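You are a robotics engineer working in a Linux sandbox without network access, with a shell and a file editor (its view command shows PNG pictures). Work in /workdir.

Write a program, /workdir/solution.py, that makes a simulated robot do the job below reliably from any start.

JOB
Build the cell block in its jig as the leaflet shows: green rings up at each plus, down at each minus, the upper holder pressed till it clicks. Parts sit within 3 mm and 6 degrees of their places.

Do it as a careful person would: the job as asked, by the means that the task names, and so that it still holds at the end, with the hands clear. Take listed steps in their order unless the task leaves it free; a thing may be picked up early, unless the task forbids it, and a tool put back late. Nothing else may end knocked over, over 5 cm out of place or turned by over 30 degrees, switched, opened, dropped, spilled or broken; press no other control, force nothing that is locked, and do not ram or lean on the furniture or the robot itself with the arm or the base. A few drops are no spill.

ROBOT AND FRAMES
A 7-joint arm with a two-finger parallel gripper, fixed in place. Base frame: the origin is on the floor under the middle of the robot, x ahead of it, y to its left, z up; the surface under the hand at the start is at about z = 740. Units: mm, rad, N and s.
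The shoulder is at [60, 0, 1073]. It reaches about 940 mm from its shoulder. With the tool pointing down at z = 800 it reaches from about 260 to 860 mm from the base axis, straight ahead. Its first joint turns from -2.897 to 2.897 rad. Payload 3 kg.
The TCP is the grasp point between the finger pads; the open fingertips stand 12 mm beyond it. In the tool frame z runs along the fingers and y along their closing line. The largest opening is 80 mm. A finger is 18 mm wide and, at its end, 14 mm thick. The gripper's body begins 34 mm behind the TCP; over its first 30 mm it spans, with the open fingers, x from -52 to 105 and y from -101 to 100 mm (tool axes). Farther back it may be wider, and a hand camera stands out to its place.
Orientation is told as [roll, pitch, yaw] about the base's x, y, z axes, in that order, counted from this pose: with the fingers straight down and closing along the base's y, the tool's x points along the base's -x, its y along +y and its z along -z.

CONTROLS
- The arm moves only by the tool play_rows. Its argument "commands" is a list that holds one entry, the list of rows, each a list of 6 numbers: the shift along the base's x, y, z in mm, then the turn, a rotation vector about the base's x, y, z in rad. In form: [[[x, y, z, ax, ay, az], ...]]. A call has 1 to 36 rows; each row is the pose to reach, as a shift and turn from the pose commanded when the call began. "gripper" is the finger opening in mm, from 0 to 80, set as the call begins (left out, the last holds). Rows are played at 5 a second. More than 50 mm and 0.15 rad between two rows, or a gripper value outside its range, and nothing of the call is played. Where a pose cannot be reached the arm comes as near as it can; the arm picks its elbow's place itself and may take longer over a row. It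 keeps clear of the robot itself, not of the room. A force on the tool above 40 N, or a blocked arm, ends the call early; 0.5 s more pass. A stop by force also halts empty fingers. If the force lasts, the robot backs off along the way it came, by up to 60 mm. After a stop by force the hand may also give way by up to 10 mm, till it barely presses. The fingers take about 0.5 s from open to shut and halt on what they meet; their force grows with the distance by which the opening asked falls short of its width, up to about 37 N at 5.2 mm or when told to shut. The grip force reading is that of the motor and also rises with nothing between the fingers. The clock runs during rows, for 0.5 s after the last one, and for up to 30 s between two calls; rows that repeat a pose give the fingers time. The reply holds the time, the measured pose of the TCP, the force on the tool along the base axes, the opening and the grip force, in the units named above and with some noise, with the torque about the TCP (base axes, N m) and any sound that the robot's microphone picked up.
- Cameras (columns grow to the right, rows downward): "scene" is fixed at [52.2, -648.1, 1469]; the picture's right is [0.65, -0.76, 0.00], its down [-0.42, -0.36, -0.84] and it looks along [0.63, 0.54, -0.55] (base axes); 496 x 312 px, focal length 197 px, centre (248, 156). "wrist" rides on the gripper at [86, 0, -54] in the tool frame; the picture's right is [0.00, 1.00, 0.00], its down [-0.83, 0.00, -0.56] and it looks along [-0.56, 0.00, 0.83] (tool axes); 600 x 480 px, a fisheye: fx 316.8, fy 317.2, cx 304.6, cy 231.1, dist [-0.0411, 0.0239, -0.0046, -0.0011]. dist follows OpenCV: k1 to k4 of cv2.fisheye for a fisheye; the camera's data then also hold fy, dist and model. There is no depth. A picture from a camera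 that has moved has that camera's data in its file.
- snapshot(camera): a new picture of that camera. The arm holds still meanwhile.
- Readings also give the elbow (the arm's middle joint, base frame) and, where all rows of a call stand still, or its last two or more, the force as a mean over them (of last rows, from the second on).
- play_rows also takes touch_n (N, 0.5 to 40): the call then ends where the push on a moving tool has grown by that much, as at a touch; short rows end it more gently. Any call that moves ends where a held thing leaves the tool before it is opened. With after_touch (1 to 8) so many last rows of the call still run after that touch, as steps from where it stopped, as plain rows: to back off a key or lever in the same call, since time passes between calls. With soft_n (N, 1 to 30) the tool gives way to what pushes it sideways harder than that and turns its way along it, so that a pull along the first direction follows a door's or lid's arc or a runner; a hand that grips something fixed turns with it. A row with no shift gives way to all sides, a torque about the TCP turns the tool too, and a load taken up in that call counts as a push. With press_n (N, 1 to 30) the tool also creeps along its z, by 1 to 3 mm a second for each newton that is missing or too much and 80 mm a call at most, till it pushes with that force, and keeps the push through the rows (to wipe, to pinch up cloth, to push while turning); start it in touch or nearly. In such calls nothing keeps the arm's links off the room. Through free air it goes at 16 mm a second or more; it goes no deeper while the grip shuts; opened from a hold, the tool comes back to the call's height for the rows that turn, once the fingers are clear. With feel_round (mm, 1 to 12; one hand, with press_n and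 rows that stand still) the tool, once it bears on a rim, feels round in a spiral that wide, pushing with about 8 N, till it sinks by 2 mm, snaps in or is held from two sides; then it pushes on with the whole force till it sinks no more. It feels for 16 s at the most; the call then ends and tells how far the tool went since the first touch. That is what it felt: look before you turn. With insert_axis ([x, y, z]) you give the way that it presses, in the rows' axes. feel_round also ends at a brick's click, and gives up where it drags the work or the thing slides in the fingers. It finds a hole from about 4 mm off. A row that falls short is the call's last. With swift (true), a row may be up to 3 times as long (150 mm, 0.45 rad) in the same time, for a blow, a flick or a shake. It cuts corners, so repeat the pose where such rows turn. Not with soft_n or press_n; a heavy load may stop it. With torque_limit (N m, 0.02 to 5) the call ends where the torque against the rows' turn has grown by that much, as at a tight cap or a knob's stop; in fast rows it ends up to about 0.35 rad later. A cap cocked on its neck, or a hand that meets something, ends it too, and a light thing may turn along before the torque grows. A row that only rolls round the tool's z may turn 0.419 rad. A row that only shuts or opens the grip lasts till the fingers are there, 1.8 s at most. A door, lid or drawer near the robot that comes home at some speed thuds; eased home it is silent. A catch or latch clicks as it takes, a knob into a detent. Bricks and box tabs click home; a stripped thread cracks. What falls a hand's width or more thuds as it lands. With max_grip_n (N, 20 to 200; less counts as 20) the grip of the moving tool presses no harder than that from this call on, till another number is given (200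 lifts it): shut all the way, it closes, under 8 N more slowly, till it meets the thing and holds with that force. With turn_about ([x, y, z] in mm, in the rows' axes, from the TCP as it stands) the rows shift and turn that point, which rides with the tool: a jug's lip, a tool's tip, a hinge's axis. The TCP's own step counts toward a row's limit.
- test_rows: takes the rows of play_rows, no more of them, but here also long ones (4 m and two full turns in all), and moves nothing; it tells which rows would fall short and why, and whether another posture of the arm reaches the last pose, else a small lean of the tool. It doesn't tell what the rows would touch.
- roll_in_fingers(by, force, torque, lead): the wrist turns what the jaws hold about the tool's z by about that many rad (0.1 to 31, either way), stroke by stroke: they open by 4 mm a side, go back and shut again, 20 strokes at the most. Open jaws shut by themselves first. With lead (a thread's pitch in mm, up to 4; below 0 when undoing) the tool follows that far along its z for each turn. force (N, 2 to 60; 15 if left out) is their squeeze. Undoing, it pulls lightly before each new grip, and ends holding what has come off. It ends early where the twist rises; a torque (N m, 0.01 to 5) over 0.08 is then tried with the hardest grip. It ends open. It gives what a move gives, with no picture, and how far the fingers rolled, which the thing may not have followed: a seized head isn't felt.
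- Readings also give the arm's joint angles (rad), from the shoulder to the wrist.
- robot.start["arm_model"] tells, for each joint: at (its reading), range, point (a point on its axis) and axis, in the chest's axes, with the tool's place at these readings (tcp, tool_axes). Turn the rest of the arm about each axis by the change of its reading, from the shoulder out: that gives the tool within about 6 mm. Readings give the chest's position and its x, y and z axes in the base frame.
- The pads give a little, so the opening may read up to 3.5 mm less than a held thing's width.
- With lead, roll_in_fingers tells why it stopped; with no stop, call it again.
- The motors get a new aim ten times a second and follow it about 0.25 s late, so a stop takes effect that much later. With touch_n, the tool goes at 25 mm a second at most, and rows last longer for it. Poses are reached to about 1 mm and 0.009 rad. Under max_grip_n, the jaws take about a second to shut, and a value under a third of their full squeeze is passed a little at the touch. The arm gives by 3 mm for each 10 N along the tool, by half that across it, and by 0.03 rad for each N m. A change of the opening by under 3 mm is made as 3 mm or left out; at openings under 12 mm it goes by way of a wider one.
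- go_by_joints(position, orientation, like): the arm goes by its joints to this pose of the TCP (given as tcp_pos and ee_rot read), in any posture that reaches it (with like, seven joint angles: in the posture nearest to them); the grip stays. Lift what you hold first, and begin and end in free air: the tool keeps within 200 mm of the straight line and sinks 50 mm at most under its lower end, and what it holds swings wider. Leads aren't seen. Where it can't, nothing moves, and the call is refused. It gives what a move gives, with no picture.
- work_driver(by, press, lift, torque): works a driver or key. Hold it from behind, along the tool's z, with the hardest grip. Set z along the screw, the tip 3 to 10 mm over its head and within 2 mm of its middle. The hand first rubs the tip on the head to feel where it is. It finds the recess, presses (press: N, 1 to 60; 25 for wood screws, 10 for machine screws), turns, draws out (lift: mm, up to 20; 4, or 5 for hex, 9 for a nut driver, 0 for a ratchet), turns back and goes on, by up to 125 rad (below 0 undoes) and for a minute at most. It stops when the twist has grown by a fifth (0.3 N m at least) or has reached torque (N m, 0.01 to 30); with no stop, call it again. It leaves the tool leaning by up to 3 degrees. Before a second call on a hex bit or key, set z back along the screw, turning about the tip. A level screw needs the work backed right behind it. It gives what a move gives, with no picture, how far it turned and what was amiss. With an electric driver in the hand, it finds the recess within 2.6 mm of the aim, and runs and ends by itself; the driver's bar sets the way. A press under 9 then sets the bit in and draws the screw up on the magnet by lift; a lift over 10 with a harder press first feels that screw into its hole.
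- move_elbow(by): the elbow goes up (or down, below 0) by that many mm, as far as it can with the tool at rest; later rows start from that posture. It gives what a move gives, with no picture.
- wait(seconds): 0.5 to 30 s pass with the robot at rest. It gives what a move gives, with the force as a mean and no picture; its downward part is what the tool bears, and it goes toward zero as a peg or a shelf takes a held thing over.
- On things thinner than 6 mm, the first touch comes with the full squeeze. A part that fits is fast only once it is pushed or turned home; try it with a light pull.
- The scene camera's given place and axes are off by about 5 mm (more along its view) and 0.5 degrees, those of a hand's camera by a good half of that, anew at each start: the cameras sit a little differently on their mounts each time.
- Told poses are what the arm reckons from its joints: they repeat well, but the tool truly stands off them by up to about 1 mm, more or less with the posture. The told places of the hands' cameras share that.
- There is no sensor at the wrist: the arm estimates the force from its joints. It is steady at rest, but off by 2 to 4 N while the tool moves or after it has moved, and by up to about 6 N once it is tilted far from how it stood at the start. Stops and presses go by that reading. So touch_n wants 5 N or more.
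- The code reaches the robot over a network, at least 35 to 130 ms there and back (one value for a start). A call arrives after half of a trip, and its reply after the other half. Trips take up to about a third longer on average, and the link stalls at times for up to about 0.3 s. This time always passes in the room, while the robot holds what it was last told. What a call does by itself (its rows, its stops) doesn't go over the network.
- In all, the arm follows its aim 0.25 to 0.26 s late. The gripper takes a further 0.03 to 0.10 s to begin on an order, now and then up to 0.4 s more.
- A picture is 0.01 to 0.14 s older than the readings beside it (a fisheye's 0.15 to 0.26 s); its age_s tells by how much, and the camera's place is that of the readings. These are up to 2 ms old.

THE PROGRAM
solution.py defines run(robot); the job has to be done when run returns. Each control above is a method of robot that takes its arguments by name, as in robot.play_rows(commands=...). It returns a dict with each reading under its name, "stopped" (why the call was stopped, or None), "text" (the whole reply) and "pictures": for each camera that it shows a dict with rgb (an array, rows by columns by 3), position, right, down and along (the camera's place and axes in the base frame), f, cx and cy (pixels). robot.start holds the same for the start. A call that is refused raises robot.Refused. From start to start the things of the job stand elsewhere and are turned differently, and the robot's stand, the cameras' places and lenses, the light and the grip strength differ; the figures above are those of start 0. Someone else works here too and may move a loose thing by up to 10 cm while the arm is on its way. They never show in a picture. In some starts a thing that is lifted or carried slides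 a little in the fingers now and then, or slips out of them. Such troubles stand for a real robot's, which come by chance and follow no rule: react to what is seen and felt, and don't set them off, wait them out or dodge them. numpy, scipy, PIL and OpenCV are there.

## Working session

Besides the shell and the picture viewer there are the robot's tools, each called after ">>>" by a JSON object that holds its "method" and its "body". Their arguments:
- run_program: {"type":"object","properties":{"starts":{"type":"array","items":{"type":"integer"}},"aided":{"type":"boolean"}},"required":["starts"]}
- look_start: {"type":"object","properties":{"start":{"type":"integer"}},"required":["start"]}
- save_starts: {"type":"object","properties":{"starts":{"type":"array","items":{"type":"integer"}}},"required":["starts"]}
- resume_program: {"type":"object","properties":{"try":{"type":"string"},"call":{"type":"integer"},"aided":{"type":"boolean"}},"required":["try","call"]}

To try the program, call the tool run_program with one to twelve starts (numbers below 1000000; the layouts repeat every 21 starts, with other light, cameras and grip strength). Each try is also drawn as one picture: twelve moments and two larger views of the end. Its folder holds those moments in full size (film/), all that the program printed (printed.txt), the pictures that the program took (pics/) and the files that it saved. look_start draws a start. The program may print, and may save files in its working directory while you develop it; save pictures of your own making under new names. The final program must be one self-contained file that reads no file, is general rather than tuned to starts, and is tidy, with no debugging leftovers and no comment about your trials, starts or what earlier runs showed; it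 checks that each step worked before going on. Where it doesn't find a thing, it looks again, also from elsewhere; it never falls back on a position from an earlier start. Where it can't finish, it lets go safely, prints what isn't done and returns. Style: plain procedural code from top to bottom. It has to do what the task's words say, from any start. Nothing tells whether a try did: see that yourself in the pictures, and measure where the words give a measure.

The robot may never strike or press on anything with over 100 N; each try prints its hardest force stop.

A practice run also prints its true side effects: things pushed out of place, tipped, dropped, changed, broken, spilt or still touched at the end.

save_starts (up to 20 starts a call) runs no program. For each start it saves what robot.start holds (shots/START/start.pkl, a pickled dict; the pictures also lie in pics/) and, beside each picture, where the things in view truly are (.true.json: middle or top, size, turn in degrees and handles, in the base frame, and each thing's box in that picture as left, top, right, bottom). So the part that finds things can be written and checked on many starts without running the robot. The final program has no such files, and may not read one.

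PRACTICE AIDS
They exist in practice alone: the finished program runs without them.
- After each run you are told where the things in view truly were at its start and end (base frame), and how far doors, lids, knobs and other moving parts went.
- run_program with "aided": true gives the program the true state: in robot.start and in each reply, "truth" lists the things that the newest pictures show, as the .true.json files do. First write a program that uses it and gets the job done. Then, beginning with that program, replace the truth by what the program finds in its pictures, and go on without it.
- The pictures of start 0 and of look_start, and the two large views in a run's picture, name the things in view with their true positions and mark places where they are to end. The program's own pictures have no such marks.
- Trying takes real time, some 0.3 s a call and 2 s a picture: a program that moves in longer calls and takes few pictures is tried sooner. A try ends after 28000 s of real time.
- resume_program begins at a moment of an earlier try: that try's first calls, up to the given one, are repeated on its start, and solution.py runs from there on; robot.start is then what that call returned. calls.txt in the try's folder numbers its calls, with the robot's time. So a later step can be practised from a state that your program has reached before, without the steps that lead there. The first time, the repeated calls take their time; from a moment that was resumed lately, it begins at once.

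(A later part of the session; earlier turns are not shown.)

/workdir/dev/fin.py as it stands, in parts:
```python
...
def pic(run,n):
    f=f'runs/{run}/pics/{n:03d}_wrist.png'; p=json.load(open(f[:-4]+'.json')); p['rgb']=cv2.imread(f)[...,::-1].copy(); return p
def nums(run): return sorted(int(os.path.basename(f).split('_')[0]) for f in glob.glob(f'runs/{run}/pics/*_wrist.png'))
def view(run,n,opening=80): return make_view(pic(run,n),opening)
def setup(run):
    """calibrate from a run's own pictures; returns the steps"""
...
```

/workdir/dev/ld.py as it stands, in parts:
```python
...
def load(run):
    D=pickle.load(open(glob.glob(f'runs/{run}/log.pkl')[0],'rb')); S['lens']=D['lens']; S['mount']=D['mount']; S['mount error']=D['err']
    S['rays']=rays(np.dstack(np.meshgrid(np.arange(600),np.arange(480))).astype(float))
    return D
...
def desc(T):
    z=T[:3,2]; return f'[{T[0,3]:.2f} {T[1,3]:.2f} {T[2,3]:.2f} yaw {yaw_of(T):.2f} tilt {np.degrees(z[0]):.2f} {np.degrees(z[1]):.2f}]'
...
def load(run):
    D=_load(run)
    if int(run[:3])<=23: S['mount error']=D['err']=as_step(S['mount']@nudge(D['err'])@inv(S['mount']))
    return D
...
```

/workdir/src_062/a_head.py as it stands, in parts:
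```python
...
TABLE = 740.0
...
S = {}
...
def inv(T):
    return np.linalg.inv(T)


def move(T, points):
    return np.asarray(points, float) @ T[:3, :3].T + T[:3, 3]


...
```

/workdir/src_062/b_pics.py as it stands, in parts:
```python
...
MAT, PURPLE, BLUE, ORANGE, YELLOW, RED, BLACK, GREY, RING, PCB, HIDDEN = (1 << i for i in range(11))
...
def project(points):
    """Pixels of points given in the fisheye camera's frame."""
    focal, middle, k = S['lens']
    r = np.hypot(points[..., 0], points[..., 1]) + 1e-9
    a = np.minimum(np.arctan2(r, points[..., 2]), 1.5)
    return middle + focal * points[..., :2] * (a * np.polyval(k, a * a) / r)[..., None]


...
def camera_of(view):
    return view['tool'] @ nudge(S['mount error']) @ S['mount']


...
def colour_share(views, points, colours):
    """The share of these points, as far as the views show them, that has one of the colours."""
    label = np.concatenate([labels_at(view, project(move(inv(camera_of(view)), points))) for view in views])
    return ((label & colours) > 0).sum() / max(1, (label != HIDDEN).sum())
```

>>> {"method": "run_program", "body": {"starts": [124,125,126,127,128,129,130,131,132,133,134,135]}}

```text
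start 124: the program ran to its end; ended at 912 s after 501 calls; force stops 0; side effects: none; picture: runs/067_start124/film.png
truly, at the start (base frame, mm): black lower holder middle [749.0, 208.0, 776.0], turned -77.0 degrees; green sensing board middle [708.0, 545.0, 781.0], turned -13.0 degrees; banded cell middle [865.0, -184.0, 775.0], turned 21.0 degrees; banded cell middle [664.0, -212.0, 781.0], turned -20.0 degrees; banded cell middle [716.0, -252.0, 781.0], turned 121.0 degrees; banded cell middle [670.0, -258.0, 781.0], turned 74.0 degrees; banded cell middle [704.0, -161.0, 781.0], turned -67.0 degrees; banded cell middle [509.0, 179.0, 775.0], turned 52.0 degrees; banded cell middle [658.0, -167.0, 781.0], turned -114.0 degrees; banded cell middle [720.0, 356.0, 781.0], turned -167.0 degrees; banded cell middle [814.0, 341.0, 775.0], turned 172.0 degrees; banded cell middle [591.0, 372.0, 775.0], turned 121.0 degrees; banded cell middle [673.0, 401.0, 781.0], turned 52.0 degrees; banded cell middle [718.0, 448.0, 781.0], turned 5.0 degrees; tabbed nickel plate middle [859.0, -75.0, 750.0], turned -1.0 degrees; tabbed nickel plate middle [620.0, -409.0, 750.0], turned -38.0 degrees
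truly, at the end (base frame, mm): black lower holder middle [594.0, 101.0, 786.0], turned -90.0 degrees; banded cell middle [577.0, 39.0, 787.0], turned -9.0 degrees; banded cell middle [612.0, 39.0, 787.0], turned 80.0 degrees; tabbed nickel plate middle [595.0, 150.0, 835.0], turned 90.0 degrees; tabbed nickel plate middle [596.0, 101.0, 835.0], turned 90.0 degrees; tabbed nickel plate middle [595.0, 52.0, 835.0], turned 90.0 degrees; blue upper holder middle [595.0, 101.0, 821.0], turned -90.0 degrees; yellow cell caddy middle [687.0, -209.0, 752.0], turned -83.0 degrees; yellow cell caddy middle [696.0, 401.0, 752.0], turned -89.0 degrees; leaflet middle [994.0, 201.0, 873.0], turned -77.0 degrees
The cell block is built.

start 125: the program ran to its end; ended at 1054 s after 514 calls; force stops 0; side effects: none; picture: runs/067_start125/film.png
truly, at the start (base frame, mm): black lower holder middle [755.0, 213.0, 776.0], turned 120.0 degrees; green sensing board middle [663.0, 568.0, 781.0], turned -31.0 degrees; banded cell middle [697.0, -180.0, 781.0], turned 51.0 degrees; banded cell middle [499.0, -146.0, 775.0], turned -65.0 degrees; banded cell middle [721.0, -219.0, 781.0], turned 145.0 degrees; banded cell middle [682.0, -243.0, 781.0], turned 98.0 degrees; banded cell middle [633.0, -99.0, 750.0], turned -142.0 degrees; banded cell middle [583.0, 257.0, 775.0], turned 22.0 degrees; banded cell middle [634.0, -164.0, 781.0], turned -90.0 degrees; banded cell middle [756.0, 341.0, 781.0], turned 171.0 degrees; banded cell middle [773.0, 384.0, 781.0], turned 77.0 degrees; banded cell middle [641.0, 434.0, 775.0], turned -156.0 degrees; banded cell middle [730.0, 401.0, 781.0], turned 30.0 degrees; banded cell middle [789.0, 427.0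, 781.0], turned -17.0 degrees; tabbed nickel plate middle [812.0, -155.0, 750.0], turned 62.0 degrees; tabbed nickel plate middle [695.0, -354.0, 750.0], turned 64.0 degrees
truly, at the end (base frame, mm): black lower holder middle [595.0, 101.0, 786.0], turned 90.0 degrees; banded cell middle [578.0, 162.0, 788.0], turned -8.0 degrees; banded cell middle [578.0, 39.0, 788.0], turned 12.0 degrees; banded cell middle [614.0, 39.0, 788.0], turned -163.0 degrees; tabbed nickel plate middle [597.0, 150.0, 835.0], turned 90.0 degrees; tabbed nickel plate middle [597.0, 101.0, 835.0], turned 90.0 degrees; tabbed nickel plate middle [597.0, 52.0, 835.0], turned -90.0 degrees; blue upper holder middle [597.0, 101.0, 821.0], turned -90.0 degrees; yellow cell caddy middle [678.0, -192.0, 752.0], turned -59.0 degrees; leaflet middle [974.0, 203.0, 873.0], turned -95.0 degrees; yellow cell caddy middle [751.0, 393.0, 752.0], turned -111.0 degrees
nickel plate 3: the plate is not where it was
The cell block is built.

start 126: the program ran to its end; ended at 994 s after 523 calls; force stops 0; side effects: none; picture: runs/067_start126/film.png
truly, at the start (base frame, mm): black lower holder middle [749.0, 282.0, 776.0], turned 16.0 degrees; green sensing board middle [703.0, 608.0, 781.0], turned -15.0 degrees; banded cell middle [726.0, -148.0, 781.0], turned 20.0 degrees; banded cell middle [644.0, -8.0, 775.0], turned 143.0 degrees; banded cell middle [726.0, -194.0, 781.0], turned 114.0 degrees; banded cell middle [680.0, -194.0, 781.0], turned 67.0 degrees; banded cell middle [833.0, 10.0, 775.0], turned -86.0 degrees; banded cell middle [572.0, 315.0, 775.0], turned -113.0 degrees; banded cell middle [680.0, -102.0, 781.0], turned -121.0 degrees; banded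 cell middle [789.0, 387.0, 781.0], turned -152.0 degrees; banded cell middle [776.0, 431.0, 781.0], turned 114.0 degrees; banded cell middle [654.0, 520.0, 775.0], turned -4.0 degrees; banded cell middle [732.0, 418.0, 781.0], turned 67.0 degrees; tabbed nickel plate middle [602.0, -401.0, 750.0], turned -99.0 degrees; tabbed nickel plate middle [547.0, -166.0, 750.0], turned 130.0 degrees; tabbed nickel plate middle [664.0, -277.0, 750.0], turned 84.0 degrees
truly, at the end (base frame, mm): black lower holder middle [595.0, 151.0, 786.0], turned -90.0 degrees; banded cell middle [577.0, 89.0, 787.0], turned -12.0 degrees; banded cell middle [613.0, 89.0, 787.0], turned 99.0 degrees; tabbed nickel plate middle [595.0, 200.0, 835.0], turned -90.0 degrees; tabbed nickel plate middle [595.0, 102.0, 835.0], turned -90.0 degrees; tabbed nickel plate middle [595.0, 151.0, 835.0], turned 90.0 degrees; blue upper holder middle [595.0, 151.0, 821.0], turned 90.0 degrees; yellow cell caddy middle [703.0, -148.0, 752.0], turned -90.0 degrees; leaflet middle [996.0, 148.0, 873.0], turned -100.0 degrees; yellow cell caddy middle [754.0, 425.0, 752.0], turned -74.0 degrees
plus cell in the near row, column 5: the cell slipped out of the fingers
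The cell block is built.

start 127: the program ran to its end; ended at 1007 s after 522 calls; force stops 0; side effects: none; picture: runs/067_start127/film.png
truly, at the start (base frame, mm): black lower holder middle [731.0, 200.0, 776.0], turned -85.0 degrees; green sensing board middle [556.0, 574.0, 781.0], turned 15.0 degrees; banded cell middle [931.0, -108.0, 775.0], turned 36.0 degrees; banded cell middle [722.0, -215.0, 781.0], turned -13.0 degrees; banded cell middle [778.0, -249.0, 781.0], turned 128.0 degrees; banded cell middle [733.0, -260.0, 781.0], turned 81.0 degrees; banded cell middle [802.0, -103.0, 775.0], turned 37.0 degrees; banded cell middle [582.0, 285.0, 775.0], turned 17.0 degrees; banded cell middle [712.0, -170.0, 781.0], turned -107.0 degrees; banded cell middle [725.0, 333.0, 781.0], turned -166.0 degrees; banded cell middle [698.0, 485.0, 775.0], turned 104.0 degrees; banded cell middle [502.0, 427.0, 775.0], turned -50.0 degrees; banded cell middle [677.0, 377.0, 781.0], turned 53.0 degrees; banded cell middle [721.0, 425.0, 781.0], turned 6.0 degrees; tabbed nickel plate middle [472.0, -247.0, 750.0], turned 132.0 degrees; tabbed nickel plate middle [540.0, -350.0, 750.0], turned 101.0 degrees
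truly, at the end (base frame, mm): black lower holder middle [595.0, 99.0, 786.0], turned -90.0 degrees; banded cell middle [578.0, 38.0, 787.0], turned -4.0 degrees; banded cell middle [613.0, 38.0, 787.0], turned -138.0 degrees; tabbed nickel plate middle [596.0, 50.0, 835.0], turned -90.0 degrees; tabbed nickel plate middle [597.0, 149.0, 835.0], turned -90.0 degrees; tabbed nickel plate middle [596.0, 100.0, 835.0], turned -90.0 degrees; blue upper holder middle [596.0, 99.0, 821.0], turned -90.0 degrees; leaflet middle [944.0, 162.0, 873.0], turned -102.0 degrees; yellow cell caddy middle [745.0, -209.0, 752.0], turned -76.0 degrees; yellow cell caddy middle [700.0, 378.0, 752.0], turned -88.0 degrees
upper holder: the upper holder slipped out of the fingers
upper holder: the upper holder slipped out of the fingers
The cell block is built.

start 128: the program ran to its end; ended at 971 s after 517 calls; force stops 0; side effects: none; picture: runs/067_start128/film.png
truly, at the start (base frame, mm): black lower holder middle [742.0, 299.0, 776.0], turned -94.0 degrees; green sensing board middle [705.0, 633.0, 781.0], turned -20.0 degrees; banded cell middle [843.0, -115.0, 775.0], turned 11.0 degrees; banded cell middle [687.0, -78.0, 781.0], turned -46.0 degrees; banded cell middle [716.0, -136.0, 781.0], turned 95.0 degrees; banded cell middle [672.0, -122.0, 781.0], turned 48.0 degrees; banded cell middle [835.0, -4.0, 775.0], turned -128.0 degrees; banded cell middle [614.0, 395.0, 775.0], turned -128.0 degrees; banded cell middle [702.0, -35.0, 781.0], turned -140.0 degrees; banded cell middle [723.0, 440.0, 781.0], turned 165.0 degrees; banded cell middle [744.0, 482.0, 781.0], turned 71.0 degrees; banded cell middle [524.0, 450.0, 775.0],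 turned 76.0 degrees; banded cell middle [703.0, 502.0, 781.0], turned 24.0 degrees; banded cell middle [764.0, 523.0, 781.0], turned -23.0 degrees; tabbed nickel plate middle [506.0, -279.0, 750.0], turned 73.0 degrees; tabbed nickel plate middle [504.0, -140.0, 750.0], turned -86.0 degrees
truly, at the end (base frame, mm): black lower holder middle [595.0, 200.0, 786.0], turned -90.0 degrees; banded cell middle [578.0, 162.0, 788.0], turned -47.0 degrees; banded cell middle [578.0, 236.0, 787.0], turned -161.0 degrees; banded cell middle [578.0, 138.0, 788.0], turned 151.0 degrees; banded cell middle [578.0, 261.0, 787.0], turned -159.0 degrees; banded cell middle [578.0, 187.0, 787.0], turned -51.0 degrees; banded cell middle [613.0, 138.0, 788.0], turned -169.0 degrees; banded cell middle [578.0, 212.0, 787.0], turned 31.0 degrees; tabbed nickel plate middle [597.0, 199.0, 835.0], turned 90.0 degrees; tabbed nickel plate middle [597.0, 150.0, 835.0], turned -90.0 degrees; tabbed nickel plate middle [596.0, 248.0, 835.0], turned -90.0 degrees; blue upper holder middle [596.0, 199.0, 821.0], turned 90.0 degrees; yellow cell caddy middle [709.0, -86.0, 752.0], turned -109.0 degrees; leaflet middle [1008.0, 194.0, 873.0], turned -95.0 degrees; yellow cell caddy middle [723.0, 492.0, 752.0], turned -117.0 degrees
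lower holder: the lower holder is not where it was
The cell block is built.

start 129: the program ran to its end; ended at 1054 s after 543 calls; force stops 0; side effects: none; picture: runs/067_start129/film.png
truly, at the start (base frame, mm): black lower holder middle [786.0, 199.0, 776.0], turned 131.0 degrees; green sensing board middle [599.0, 552.0, 781.0], turned 5.0 degrees; banded cell middle [909.0, -185.0, 775.0], turned 98.0 degrees; banded cell middle [706.0, -186.0, 781.0], turned -22.0 degrees; banded cell middle [756.0, -228.0, 781.0], turned 119.0 degrees; banded cell middle [710.0, -232.0, 781.0], turned 72.0 degrees; banded cell middle [879.0, -138.0, 775.0], turned -72.0 degrees; banded cell middle [584.0, 270.0, 775.0], turned 74.0 degrees; banded cell middle [702.0, -140.0, 781.0], turned -116.0 degrees; banded cell middle [737.0, 326.0, 781.0], turned -173.0 degrees; banded cell middle [741.0, 372.0, 781.0], turned 93.0 degrees; banded cell middle [551.0, 360.0, 775.0], turned 63.0 degrees; banded cell middle [695.0, 376.0, 781.0], turned 46.0 degrees; banded cell middle [744.0, 418.0, 781.0], turned -1.0 degrees; tabbed nickel plate middle [721.0, -325.0, 750.0], turned 66.0 degrees; tabbed nickel plate middle [580.0, -240.0, 750.0], turned -25.0 degrees
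truly, at the end (base frame, mm): black lower holder middle [644.0, 99.0, 786.0], turned 90.0 degrees; banded cell middle [627.0, 161.0, 787.0], turned -51.0 degrees; banded cell middle [627.0, 136.0, 787.0], turned -138.0 degrees; banded cell middle [627.0, 87.0, 787.0], turned 175.0 degrees; banded cell middle [627.0, 62.0, 788.0], turned 43.0 degrees; banded cell middle [627.0, 38.0, 787.0], turned -11.0 degrees; banded cell middle [627.0, 111.0, 787.0], turned 34.0 degrees; banded cell middle [662.0, 38.0, 788.0], turned 72.0 degrees; tabbed nickel plate middle [644.0, 148.0, 835.0], turned 91.0 degrees; tabbed nickel plate middle [645.0, 99.0, 835.0], turned 90.0 degrees; tabbed nickel plate middle [645.0, 50.0, 835.0], turned 90.0 degrees; blue upper holder middle [645.0, 99.0, 821.0], turned -89.0 degrees; yellow cell caddy middle [729.0, -184.0, 752.0], turned -85.0 degrees; yellow cell caddy middle [718.0, 374.0, 752.0], turned -95.0 degrees
lower holder: the lower holder is not where it was
The cell block is built.

start 130: the program ran to its end; ended at 938 s after 490 calls; force stops 0; side effects: none; picture: runs/067_start130/film.png
truly, at the start (base frame, mm): black lower holder middle [754.0, 230.0, 776.0], turned -178.0 degrees; green sensing board middle [639.0, 625.0, 781.0], turned -21.0 degrees; banded cell middle [875.0, -38.0, 775.0], turned -83.0 degrees; banded cell middle [518.0, -109.0, 775.0], turned -15.0 degrees; banded cell middle [725.0, -180.0, 781.0], turned 116.0 degrees; banded cell middle [679.0, -182.0, 781.0], turned 69.0 degrees; banded cell middle [831.0, -64.0, 775.0], turned 105.0 degrees; banded cell middle [673.0, 387.0, 781.0], turned 155.0 degrees; banded cell middle [675.0, -90.0, 781.0], turned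 -119.0 degrees; banded cell middle [719.0, 395.0, 781.0], turned -158.0 degrees; banded cell middle [792.0, 495.0, 775.0], turned -89.0 degrees; banded cell middle [657.0, 478.0, 781.0], turned -33.0 degrees; banded cell middle [665.0, 432.0, 781.0], turned 61.0 degrees; banded cell middle [702.0, 486.0, 781.0], turned 14.0 degrees; tabbed nickel plate middle [486.0, -6.0, 750.0], turned -12.0 degrees; tabbed nickel plate middle [645.0, -262.0, 750.0], turned -8.0 degrees
truly, at the end (base frame, mm): black lower holder middle [594.0, 150.0, 786.0], turned 90.0 degrees; banded cell middle [577.0, 187.0, 787.0], turned -140.0 degrees; banded cell middle [576.0, 162.0, 787.0], turned 127.0 degrees; banded cell middle [577.0, 89.0, 787.0], turned -11.0 degrees; banded cell middle [576.0, 211.0, 787.0], turned -63.0 degrees; banded cell middle [612.0, 88.0, 787.0], turned 92.0 degrees; tabbed nickel plate middle [594.0, 100.0, 835.0], turned 90.0 degrees; tabbed nickel plate middle [594.0, 149.0, 835.0], turned 90.0 degrees; tabbed nickel plate middle [594.0, 199.0, 835.0], turned 90.0 degrees; blue upper holder middle [594.0, 150.0, 821.0], turned -90.0 degrees; yellow cell caddy middle [700.0, -135.0, 752.0], turned -88.0 degrees; leaflet middle [955.0, 267.0, 873.0], turned -90.0 degrees; yellow cell caddy middle [688.0, 436.0, 752.0], turned -80.0 degrees
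plus cell in the far row, column 3: the cell slipped out of the fingers
The cell block is built.

start 131: the program ran to its end; ended at 1132 s after 585 calls; force stops 0; side effects: none; picture: runs/067_start131/film.png
truly, at the start (base frame, mm): black lower holder middle [812.0, 233.0, 776.0], turned -17.0 degrees; green sensing board middle [620.0, 609.0, 781.0], turned 28.0 degrees; banded cell middle [808.0, -169.0, 781.0], turned 16.0 degrees; banded cell middle [652.0, -77.0, 775.0], turned 104.0 degrees; banded cell middle [805.0, -215.0, 781.0], turned 110.0 degrees; banded cell middle [759.0, -211.0, 781.0], turned 63.0 degrees; banded cell middle [758.0, -37.0, 775.0], turned 156.0 degrees; banded cell middle [624.0, 322.0, 775.0], turned 0.0 degrees; banded cell middle [766.0, -120.0, 781.0], turned -125.0 degrees; banded cell middle [759.0, 384.0, 781.0], turned 159.0 degrees; banded cell middle [784.0, 423.0, 781.0], turned 65.0 degrees; banded cell middle [545.0, 501.0, 775.0], turned 72.0 degrees; banded cell middle [746.0, 448.0, 781.0], turned 18.0 degrees; banded cell middle [809.0, 462.0, 781.0], turned -29.0 degrees; tabbed nickel plate middle [665.0, -404.0, 750.0], turned -13.0 degrees; tabbed nickel plate middle [501.0, -195.0, 750.0], turned 101.0 degrees
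truly, at the end (base frame, mm): black lower holder middle [646.0, 149.0, 786.0], turned -90.0 degrees; banded cell middle [628.0, 112.0, 787.0], turned 104.0 degrees; banded cell middle [628.0, 187.0, 787.0], turned -146.0 degrees; banded cell middle [628.0, 137.0, 787.0], turned 92.0 degrees; banded cell middle [628.0, 162.0, 787.0], turned -27.0 degrees; banded cell middle [628.0, 88.0, 788.0], turned -20.0 degrees; banded cell middle [664.0, 88.0, 787.0], turned -169.0 degrees; banded cell middle [628.0, 211.0, 787.0], turned 27.0 degrees; tabbed nickel plate middle [646.0, 149.0, 835.0], turned 90.0 degrees; tabbed nickel plate middle [646.0, 100.0, 835.0], turned -90.0 degrees; tabbed nickel plate middle [646.0, 198.0, 835.0], turned 90.0 degrees; blue upper holder middle [646.0, 149.0, 821.0], turned -90.0 degrees; yellow cell caddy middle [785.0, -167.0, 752.0], turned -95.0 degrees; yellow cell caddy middle [766.0, 435.0, 752.0], turned -122.0 degrees; leaflet middle [1025.0, 206.0, 873.0], turned -93.0 degrees
minus cell in the far row, column 2: the cell slipped out of the fingers
minus cell in the far row, column 2: the cell slipped out of the fingers
The cell block is built.

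start 132: the program ran to its end; ended at 1069 s after 599 calls; force stops 0; side effects: none; picture: runs/067_start132/film.png
truly, at the start (base frame, mm): black lower holder middle [833.0, 221.0, 776.0], turned 7.0 degrees; green sensing board middle [620.0, 547.0, 781.0], turned -18.0 degrees; banded cell middle [828.0, -166.0, 775.0], turned 46.0 degrees; banded cell middle [700.0, -233.0, 781.0], turned -61.0 degrees; banded cell middle [712.0, -297.0, 781.0], turned 80.0 degrees; banded cell middle [674.0, -271.0, 781.0], turned 33.0 degrees; banded cell middle [820.0, -114.0, 775.0], turned -169.0 degrees; banded cell middle [551.0, 290.0, 775.0], turned 8.0 degrees; banded cell middle [725.0, -195.0, 781.0], turned -155.0 degrees; banded cell middle [763.0, 346.0, 781.0], turned -166.0 degrees; banded cell middle [761.0, 392.0, 781.0], turned 100.0 degrees; banded cell middle [584.0, 457.0, 775.0], turned -31.0 degrees; banded cell middle [715.0, 390.0, 781.0], turned 53.0 degrees; banded cell middle [759.0, 438.0, 781.0], turned 6.0 degrees; tabbed nickel plate middle [903.0, -196.0, 750.0], turned -33.0 degrees; tabbed nickel plate middle [822.0, -383.0, 750.0], turned -62.0 degrees
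truly, at the end (base frame, mm): black lower holder middle [645.0, 100.0, 786.0], turned -90.0 degrees; banded cell middle [627.0, 39.0, 787.0], turned 150.0 degrees; banded cell middle [662.0, 38.0, 787.0], turned 79.0 degrees; tabbed nickel plate middle [644.0, 149.0, 835.0], turned -90.0 degrees; tabbed nickel plate middle [644.0, 100.0, 835.0], turned -90.0 degrees; tabbed nickel plate middle [644.0, 51.0, 835.0], turned -90.0 degrees; blue upper holder middle [644.0, 100.0, 821.0], turned -90.0 degrees; yellow cell caddy middle [718.0, -245.0, 752.0], turned -124.0 degrees; yellow cell caddy middle [738.0, 391.0, 752.0], turned -88.0 degrees
nickel plate 3: the plate would not go in
The cell block is built.

start 133: the program ran to its end; ended at 1031 s after 557 calls; force stops 0; side effects: none; picture: runs/067_start133/film.png
truly, at the start (base frame, mm): black lower holder middle [754.0, 214.0, 776.0], turned 0.0 degrees; green sensing board middle [548.0, 566.0, 781.0], turned -42.0 degrees; banded cell middle [769.0, -170.0, 781.0], turned 22.0 degrees; banded cell middle [535.0, -74.0, 775.0], turned -135.0 degrees; banded cell middle [770.0, -216.0, 781.0], turned 116.0 degrees; banded cell middle [725.0, -218.0, 781.0], turned 69.0 degrees; banded cell middle [767.0, -124.0, 781.0], turned -72.0 degrees; banded cell middle [464.0, 183.0, 775.0], turned 55.0 degrees; banded cell middle [721.0, -126.0, 781.0], turned -119.0 degrees; banded cell middle [795.0, 349.0, 781.0], turned -171.0 degrees; banded cell middle [797.0, 395.0, 781.0], turned 95.0 degrees; banded cell middle [669.0, 405.0, 775.0], turned 166.0 degrees; banded cell middle [751.0, 397.0, 781.0], turned 48.0 degrees; banded cell middle [799.0, 441.0, 781.0], turned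 1.0 degrees; tabbed nickel plate middle [610.0, -102.0, 750.0], turned 126.0 degrees; tabbed nickel plate middle [743.0, -308.0, 750.0], turned 62.0 degrees
truly, at the end (base frame, mm): black lower holder middle [595.0, 99.0, 786.0], turned -90.0 degrees; banded cell middle [578.0, 136.0, 787.0], turned -146.0 degrees; banded cell middle [578.0, 161.0, 787.0], turned -57.0 degrees; banded cell middle [578.0, 38.0, 787.0], turned -11.0 degrees; banded cell middle [613.0, 38.0, 787.0], turned 78.0 degrees; tabbed nickel plate middle [596.0, 51.0, 835.0], turned -90.0 degrees; tabbed nickel plate middle [596.0, 149.0, 835.0], turned 91.0 degrees; tabbed nickel plate middle [596.0, 100.0, 835.0], turned -90.0 degrees; blue upper holder middle [595.0, 99.0, 821.0], turned 90.0 degrees; yellow cell caddy middle [746.0, -171.0, 752.0], turned -88.0 degrees; leaflet middle [997.0, 112.0, 873.0], turned -79.0 degrees; yellow cell caddy middle [774.0, 396.0, 752.0], turned -93.0 degrees
lower holder: the lower holder slipped out of the fingers
The cell block is built.

start 134: the program ran to its end; ended at 1095 s after 579 calls; force stops 0; side effects: none; picture: runs/067_start134/film.png
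truly, at the start (base frame, mm): black lower holder middle [767.0, 192.0, 776.0], turned -70.0 degrees; green sensing board middle [655.0, 566.0, 781.0], turned -21.0 degrees; banded cell middle [727.0, -226.0, 781.0], turned 29.0 degrees; banded cell middle [682.0, -233.0, 781.0], turned -18.0 degrees; banded cell middle [735.0, -271.0, 781.0], turned 123.0 degrees; banded cell middle [689.0, -278.0, 781.0], turned 76.0 degrees; banded cell middle [799.0, -119.0, 775.0], turned -61.0 degrees; banded cell middle [584.0, 282.0, 775.0], turned -161.0 degrees; banded cell middle [675.0, -188.0, 781.0], turned -112.0 degrees; banded cell middle [665.0, 351.0, 781.0], turned -160.0 degrees; banded cell middle [659.0, 396.0, 781.0], turned 106.0 degrees; banded cell middle [607.0, 436.0, 781.0], turned -35.0 degrees; banded cell middle [613.0, 390.0, 781.0], turned 59.0 degrees; banded cell middle [653.0, 442.0, 781.0], turned 12.0 degrees; tabbed nickel plate middle [860.0, -177.0, 750.0], turned 97.0 degrees; tabbed nickel plate middle [698.0, -398.0, 750.0], turned -5.0 degrees
truly, at the end (base frame, mm): black lower holder middle [595.0, 99.0, 786.0], turned -90.0 degrees; banded cell middle [578.0, 38.0, 787.0], turned -11.0 degrees; banded cell middle [613.0, 38.0, 787.0], turned -137.0 degrees; tabbed nickel plate middle [596.0, 50.0, 835.0], turned 90.0 degrees; tabbed nickel plate middle [596.0, 149.0, 835.0], turned 90.0 degrees; tabbed nickel plate middle [596.0, 99.0, 835.0], turned 90.0 degrees; blue upper holder middle [595.0, 99.0, 821.0], turned 90.0 degrees; yellow cell caddy middle [705.0, -229.0, 752.0], turned -81.0 degrees; yellow cell caddy middle [636.0, 393.0, 752.0], turned -82.0 degrees; leaflet middle [1002.0, 151.0, 873.0], turned -101.0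 degrees
plus cell in the near row, column 3: the cell slipped out of the fingers
minus cell in the near row, column 2: the cell slipped out of the fingers
nickel plate 3: the fingers missed the plate
The cell block is built.

start 135: the program ran to its end; ended at 881 s after 470 calls; force stops 0; side effects: none; picture: runs/067_start135/film.png
truly, at the start (base frame, mm): black lower holder middle [732.0, 199.0, 776.0], turned -77.0 degrees; green sensing board middle [739.0, 525.0, 781.0], turned 21.0 degrees; banded cell middle [870.0, -182.0, 775.0], turned -3.0 degrees; banded cell middle [667.0, -211.0, 781.0], turned -33.0 degrees; banded cell middle [708.0, -262.0, 781.0], turned 108.0 degrees; banded cell middle [662.0, -257.0, 781.0], turned 61.0 degrees; banded cell middle [810.0, -81.0, 775.0], turned 173.0 degrees; banded cell middle [703.0, 340.0, 775.0], turned -9.0 degrees; banded cell middle [672.0, -165.0, 781.0], turned -127.0 degrees; banded cell middle [630.0, 345.0, 781.0], turned -176.0 degrees; banded cell middle [794.0, 336.0, 775.0], turned -98.0 degrees; banded cell middle [597.0, 443.0, 781.0], turned -51.0 degrees; banded cell middle [591.0, 397.0, 781.0], turned 43.0 degrees; banded cell middle [643.0, 437.0, 781.0], turned -4.0 degrees; tabbed nickel plate middle [526.0, -131.0, 750.0], turned -135.0 degrees; tabbed nickel plate middle [580.0, -260.0, 750.0], turned 15.0 degrees
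truly, at the end (base frame, mm): black lower holder middle [596.0, 100.0, 786.0], turned -90.0 degrees; banded cell middle [579.0, 63.0, 788.0], turned -49.0 degrees; banded cell middle [579.0, 88.0, 788.0], turned 124.0 degrees; banded cell middle [579.0, 39.0, 788.0], turned -22.0 degrees; banded cell middle [614.0, 39.0, 788.0], turned -156.0 degrees; tabbed nickel plate middle [598.0, 51.0, 835.0], turned -90.0 degrees; tabbed nickel plate middle [598.0, 100.0, 835.0], turned 90.0 degrees; tabbed nickel plate middle [597.0, 149.0, 835.0], turned 90.0 degrees; blue upper holder middle [597.0, 100.0, 821.0], turned -90.0 degrees; yellow cell caddy middle [690.0, -213.0, 752.0], turned -96.0 degrees; leaflet middle [990.0, 93.0, 873.0], turned -100.0 degrees; yellow cell caddy middle [613.0, 394.0, 752.0], turned -98.0 degrees
lower holder: the lower holder is not where it was
The cell block is built.
```

```bash
cd /workdir && cat dev/fin.py && cat dev/pick.py && ls runs/067_start124 && ls runs/067_start124/pics | head -5 && ls runs/067_start124/pics | wc -l && head -20 runs/067_start124/calls.txt && cat runs/067_start124/printed.txt
```

```text
exec(open('/workdir/dev/ld.py').read())
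import zlib
def pic(run,n):
    f=f'runs/{run}/pics/{n:03d}_wrist.png'; p=json.load(open(f[:-4]+'.json')); p['rgb']=cv2.imread(f)[...,::-1].copy(); return p
def nums(run): return sorted(int(os.path.basename(f).split('_')[0]) for f in glob.glob(f'runs/{run}/pics/*_wrist.png'))
def view(run,n,opening=80): return make_view(pic(run,n),opening)
def setup(run):
    """calibrate from a run's own pictures; returns the steps"""
    p=pic(run,0); cam=camera_pose(p)
    D=pickle.load(open(glob.glob('runs/062_start105/log.pkl')[0],'rb'))
    tool=cam@inv(D['mount']); learn_camera(p,tool); S['tool']=S['aim']=tool
    S.update(held=None,heard=set(),tried=[],surveys=0)
    N=nums(run); it=iter(N[1:])
    globals()['look_from']=lambda T,**k: view(run,next(it))
    jig=S['jig']=find_jig(view(run,0)); steps=leaflet_steps(read_marks(jig,calibrate(jig))); jig['placed']=True; S['things']=[jig]
    return steps
def place(steps,count):
    for name,kind,base,seats,sign in steps[:count]:
        S['things'].append(dict(thing(kind,known(base,placed=True)[0]['pose']@seats[0]),placed=True))
    S['steps']=steps[count:]
def stock(run,first):
    it=iter([n for n in nums(run) if n>=first]); globals()['look_from']=lambda T,**k: view(run,next(it)); globals()['straighten_arm']=lambda:None
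    take_stock()
    for t in S['things']:
        if 'placed' not in t: print(t['kind'],desc(t['pose']))
def save(run,call):
    open(f'runs/{run}/state_{call}.pkl','wb').write(zlib.compress(pickle.dumps({k:v for k,v in S.items() if k not in('robot','rays','clouds','survey')}|{'survey':[dict(v,rgb=None) for v in S['survey']]})))
def callmap(run):
    C=[l.split() for l in open(f'runs/{run}/calls.txt')]
    return dict(zip(nums(run)[1:],[int(c[0]) for c in C if c[-1]=='snapshot']))
def restore(run,call):
    S.update(pickle.loads(zlib.decompress(open(f'runs/{run}/state_{call}.pkl','rb').read())))
    S['rays']=rays(np.dstack(np.meshgrid(np.arange(600),np.arange(480))).astype(float))
import sys,glob,json,cv2,numpy as np,os
run=sys.argv[1]; ims=[]
for n in sys.argv[3:]:
    f=f'/workdir/runs/{run}/pics/{int(n):03d}_wrist.png'
    im=cv2.resize(cv2.imread(f)[:,60:540],None,fx=float(sys.argv[2]),fy=float(sys.argv[2]),interpolation=cv2.INTER_AREA); p=json.load(open(f[:-4]+'.json'))['position']
    cv2.putText(im,f'{n} {p[0]:.0f},{p[1]:.0f},{p[2]:.0f}',(3,13),0,.45,(0,255,255),1); ims.append(im)
cols=int(1300/ims[0].shape[1])
while len(ims)%cols: ims.append(ims[0]*0)
cv2.imwrite('/workdir/dev/a.png',np.vstack([np.hstack(ims[i:i+cols]) for i in range(0,len(ims),cols)]))
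calls.txt
film
film.png
pics
printed.txt
solution.py
000_scene.json
000_scene.png
000_wrist.json
000_wrist.png
003_wrist.json
200
1 15.9 s play_rows
2 15.9 s snapshot
3 20.5 s play_rows
4 20.6 s snapshot
5 22.6 s play_rows
6 22.6 s snapshot
7 27.6 s play_rows
8 27.6 s snapshot
9 32.2 s play_rows
10 32.2 s snapshot
11 39.7 s play_rows
12 42.5 s go_by_joints
13 46.2 s play_rows
14 46.3 s snapshot
15 49.5 s play_rows
16 49.5 s snapshot
17 52.7 s play_rows
18 52.8 s snapshot
19 55.9 s play_rows
20 56.0 s snapshot
The cell block is built.
```

View /workdir/runs/067_start132/film.png

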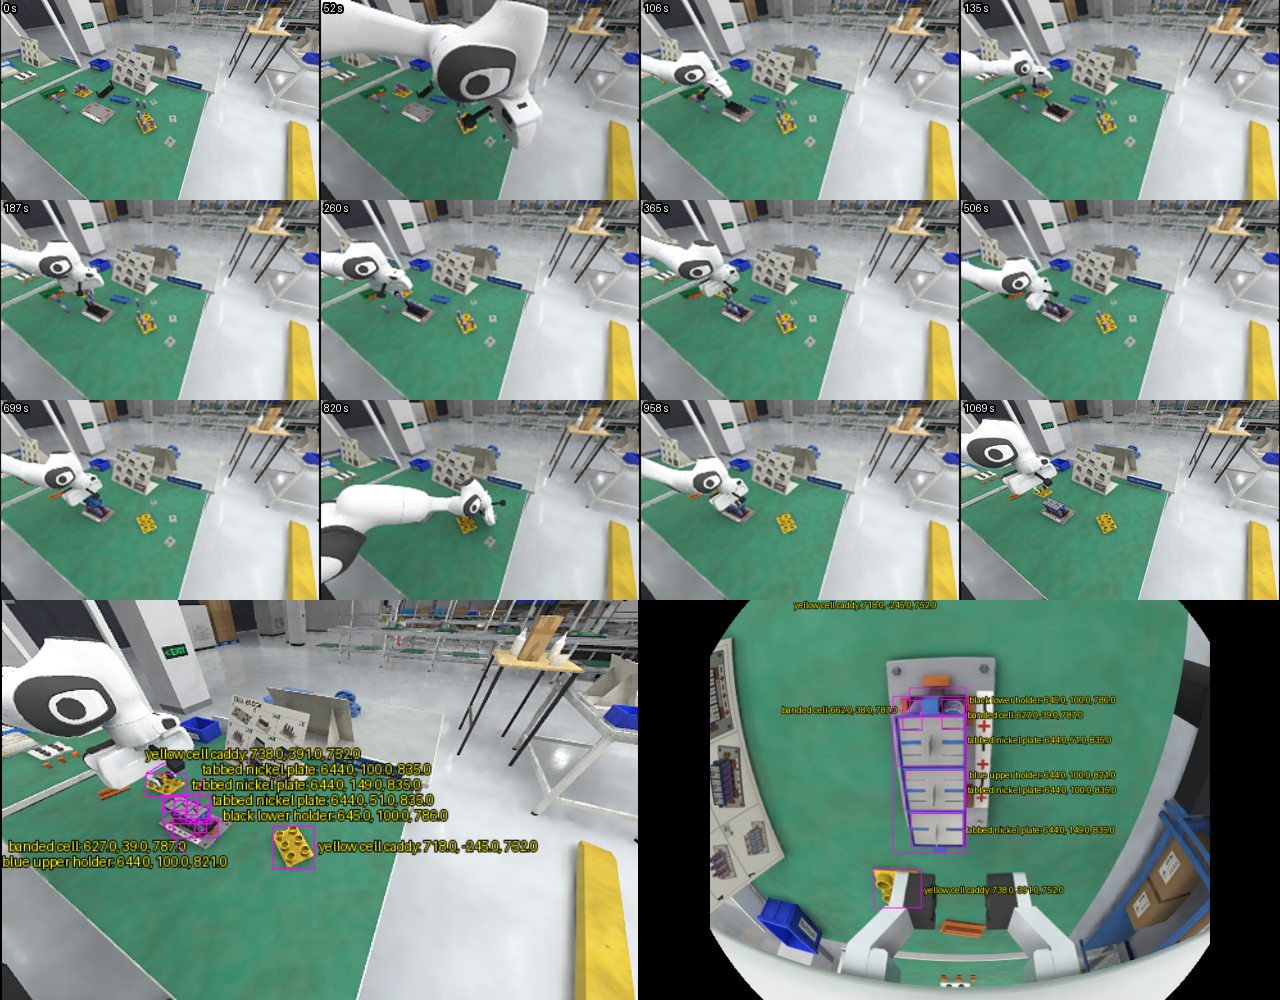

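```bash
cd /workdir && cat > dev/polar_check.py <<'EOF'
import sys
exec(open('/workdir/dev/fin.py').read())
runs=sorted(os.path.basename(d) for d in glob.glob(f'runs/{sys.argv[1]}_start*'))
tiles=[]
for run in runs:
    S.pop('gain',None)
    setup(run); J=S['jig']['pose']; best=None
    for n in nums(run)[20:]:
        p=json.load(open(f'runs/{run}/pics/{n:03d}_wrist.json'))
        c=move(inv(J),p['position'])
        mid=np.r_[J[:2,3],TABLE+82]
        if abs(np.linalg.norm(np.array(p['position'])-mid)-170)<5 and abs(abs(c[0])-72)<8 and abs(c[1])<8:
            v=view(run,n)
            pts=move(J,[(u,w,76) for u in np.linspace(-70,70,30) for w in np.linspace(-28,28,12)])
            if colour_share([v],pts,BLUE)<0.12: best=n
            else: break
    v=view(run,best); rgb=pic(run,best)['rgb']
    xs,ys=np.meshgrid(np.arange(-90,90,0.45),np.arange(36,-64,-0.45))
    z=np.where(ys<-36,0,73.7)
    px=project(move(inv(camera_of(v))@J,np.dstack([xs,ys,z]))).astype(np.float32)
    im=cv2.remap(rgb,px,None,cv2.INTER_CUBIC)[...,::-1].copy()
    cv2.putText(im,f'{run} #{best}',(3,12),0,.42,(0,255,255),1); tiles.append(im)
while len(tiles)%3: tiles.append(tiles[0]*0)
cv2.imwrite('dev/a.png',np.vstack([np.hstack(tiles[i:i+3]) for i in range(0,len(tiles),3)]))
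EOF
python dev/polar_check.py 067 2>&1 | tail -5
```

```text
marks [1. 0. 1. 0. 1. 0.]
marks [1. 0. 1. 0. 1. 0.]
marks [1. 0. 1. 0. 1. 0.]
marks [1. 0. 1. 0. 1. 0.]
marks [1. 0. 1. 0. 1. 0.]
```

View /workdir/dev/a.png

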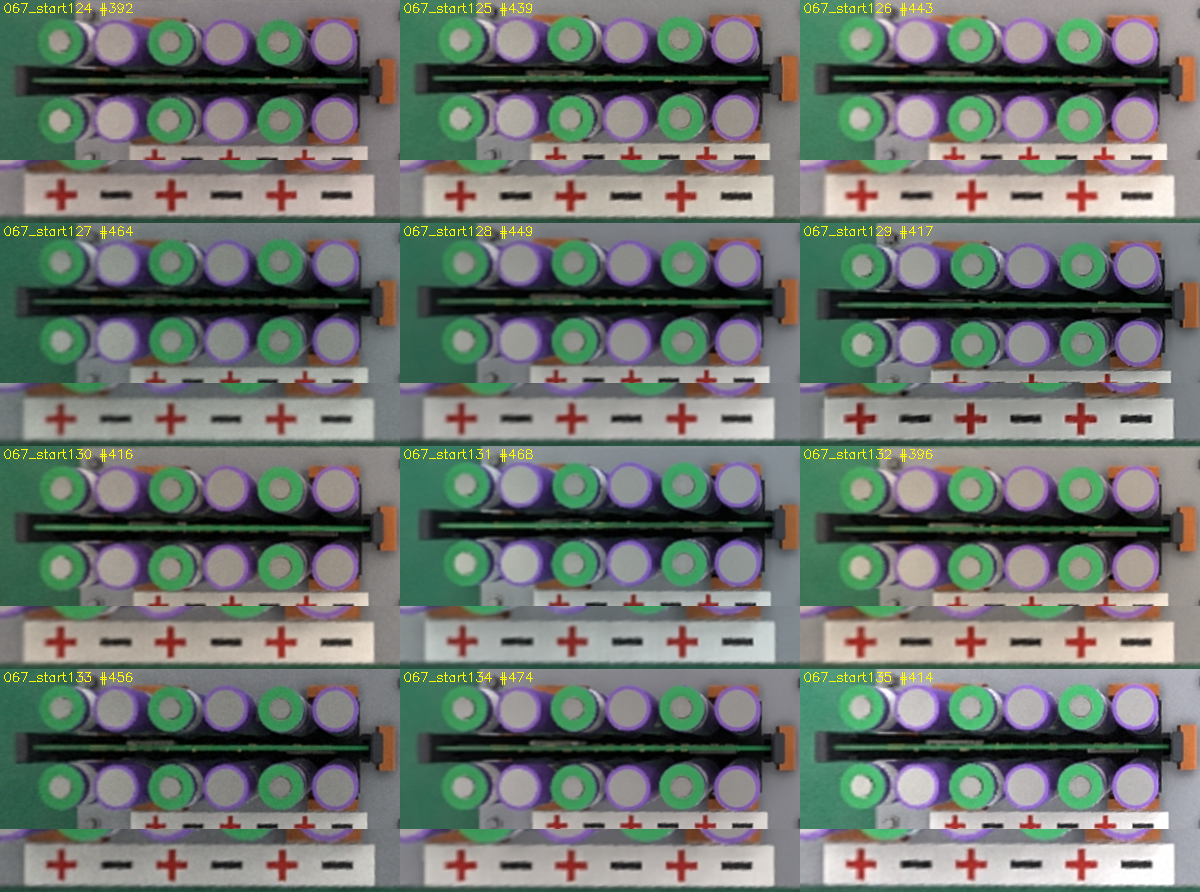

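```bash
cd /workdir; cat > dev/jigpos.py <<'EOF'
import sys
exec(open('/workdir/dev/fin.py').read())
debug=lambda *a:None
for run in sorted(os.path.basename(d) for d in glob.glob(f'runs/{sys.argv[1]}_start*')):
    S.pop('gain',None); setup(run); print(run,desc(S['jig']['pose']))
EOF
python dev/jigpos.py 067 2>&1 | grep start; ls shots | head -30; ls shots/0 shots/0/pics 2>/dev/null
```

```text
067_start124 [594.33 100.33 748.16 yaw -90.09 tilt -0.01 0.02]
067_start125 [595.29 99.63 748.25 yaw -90.14 tilt 0.01 0.09]
067_start126 [594.43 150.74 748.35 yaw -89.95 tilt 0.04 -0.02]
067_start127 [595.84 100.17 748.42 yaw -90.06 tilt 0.06 0.04]
067_start128 [595.80 199.63 748.47 yaw -89.88 tilt -0.00 0.06]
067_start129 [645.04 99.32 747.87 yaw -90.01 tilt 0.01 0.03]
067_start130 [594.74 148.95 748.57 yaw -89.97 tilt 0.07 0.10]
067_start131 [644.65 150.80 747.91 yaw -89.90 tilt 0.06 -0.11]
067_start132 [644.69 99.53 748.14 yaw -90.12 tilt -0.05 -0.03]
067_start133 [595.25 100.56 748.32 yaw -89.90 tilt 0.08 -0.01]
067_start134 [595.82 100.32 748.36 yaw -90.04 tilt -0.06 0.06]
067_start135 [595.59 100.61 748.16 yaw -90.02 tilt -0.07 0.04]
0
1
10
11
12
13
14
15
16
17
18
19
2
3
4
5
6
7
8
9
shots/0:
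pics
start.pkl

shots/0/pics:
000_scene.json
000_scene.png
000_scene.true.json
000_wrist.json
000_wrist.png
000_wrist.true.json
```

>>> {"method": "look_start", "body": {"start": 135}}

```text
t: 0.0
tcp_pos: [443.0, 334.9, 1038.5]
ee_rot: [0.0, 0.0, 0.0]
contact_force: [0.0, 0.0, 0.0]
torque: [0.0, 0.0, 0.0]
opening: 79.9
gripper_force: 0.0
joint angles: [0.709, -0.08, 0.009, 2.25, 0.0, 0.97, 0.717]
elbow: [103.2, 38.1, 1395.0]
chest position: [-0.0, -0.0, 1073.1]
chest axes: [[1.0, 0.0, 0.0], [0.0, 1.0, 0.0], [0.0, 0.0, 1.0]]
pictures: runs/068_start135/pics/000_scene.png, runs/068_start135/pics/000_wrist.png
```

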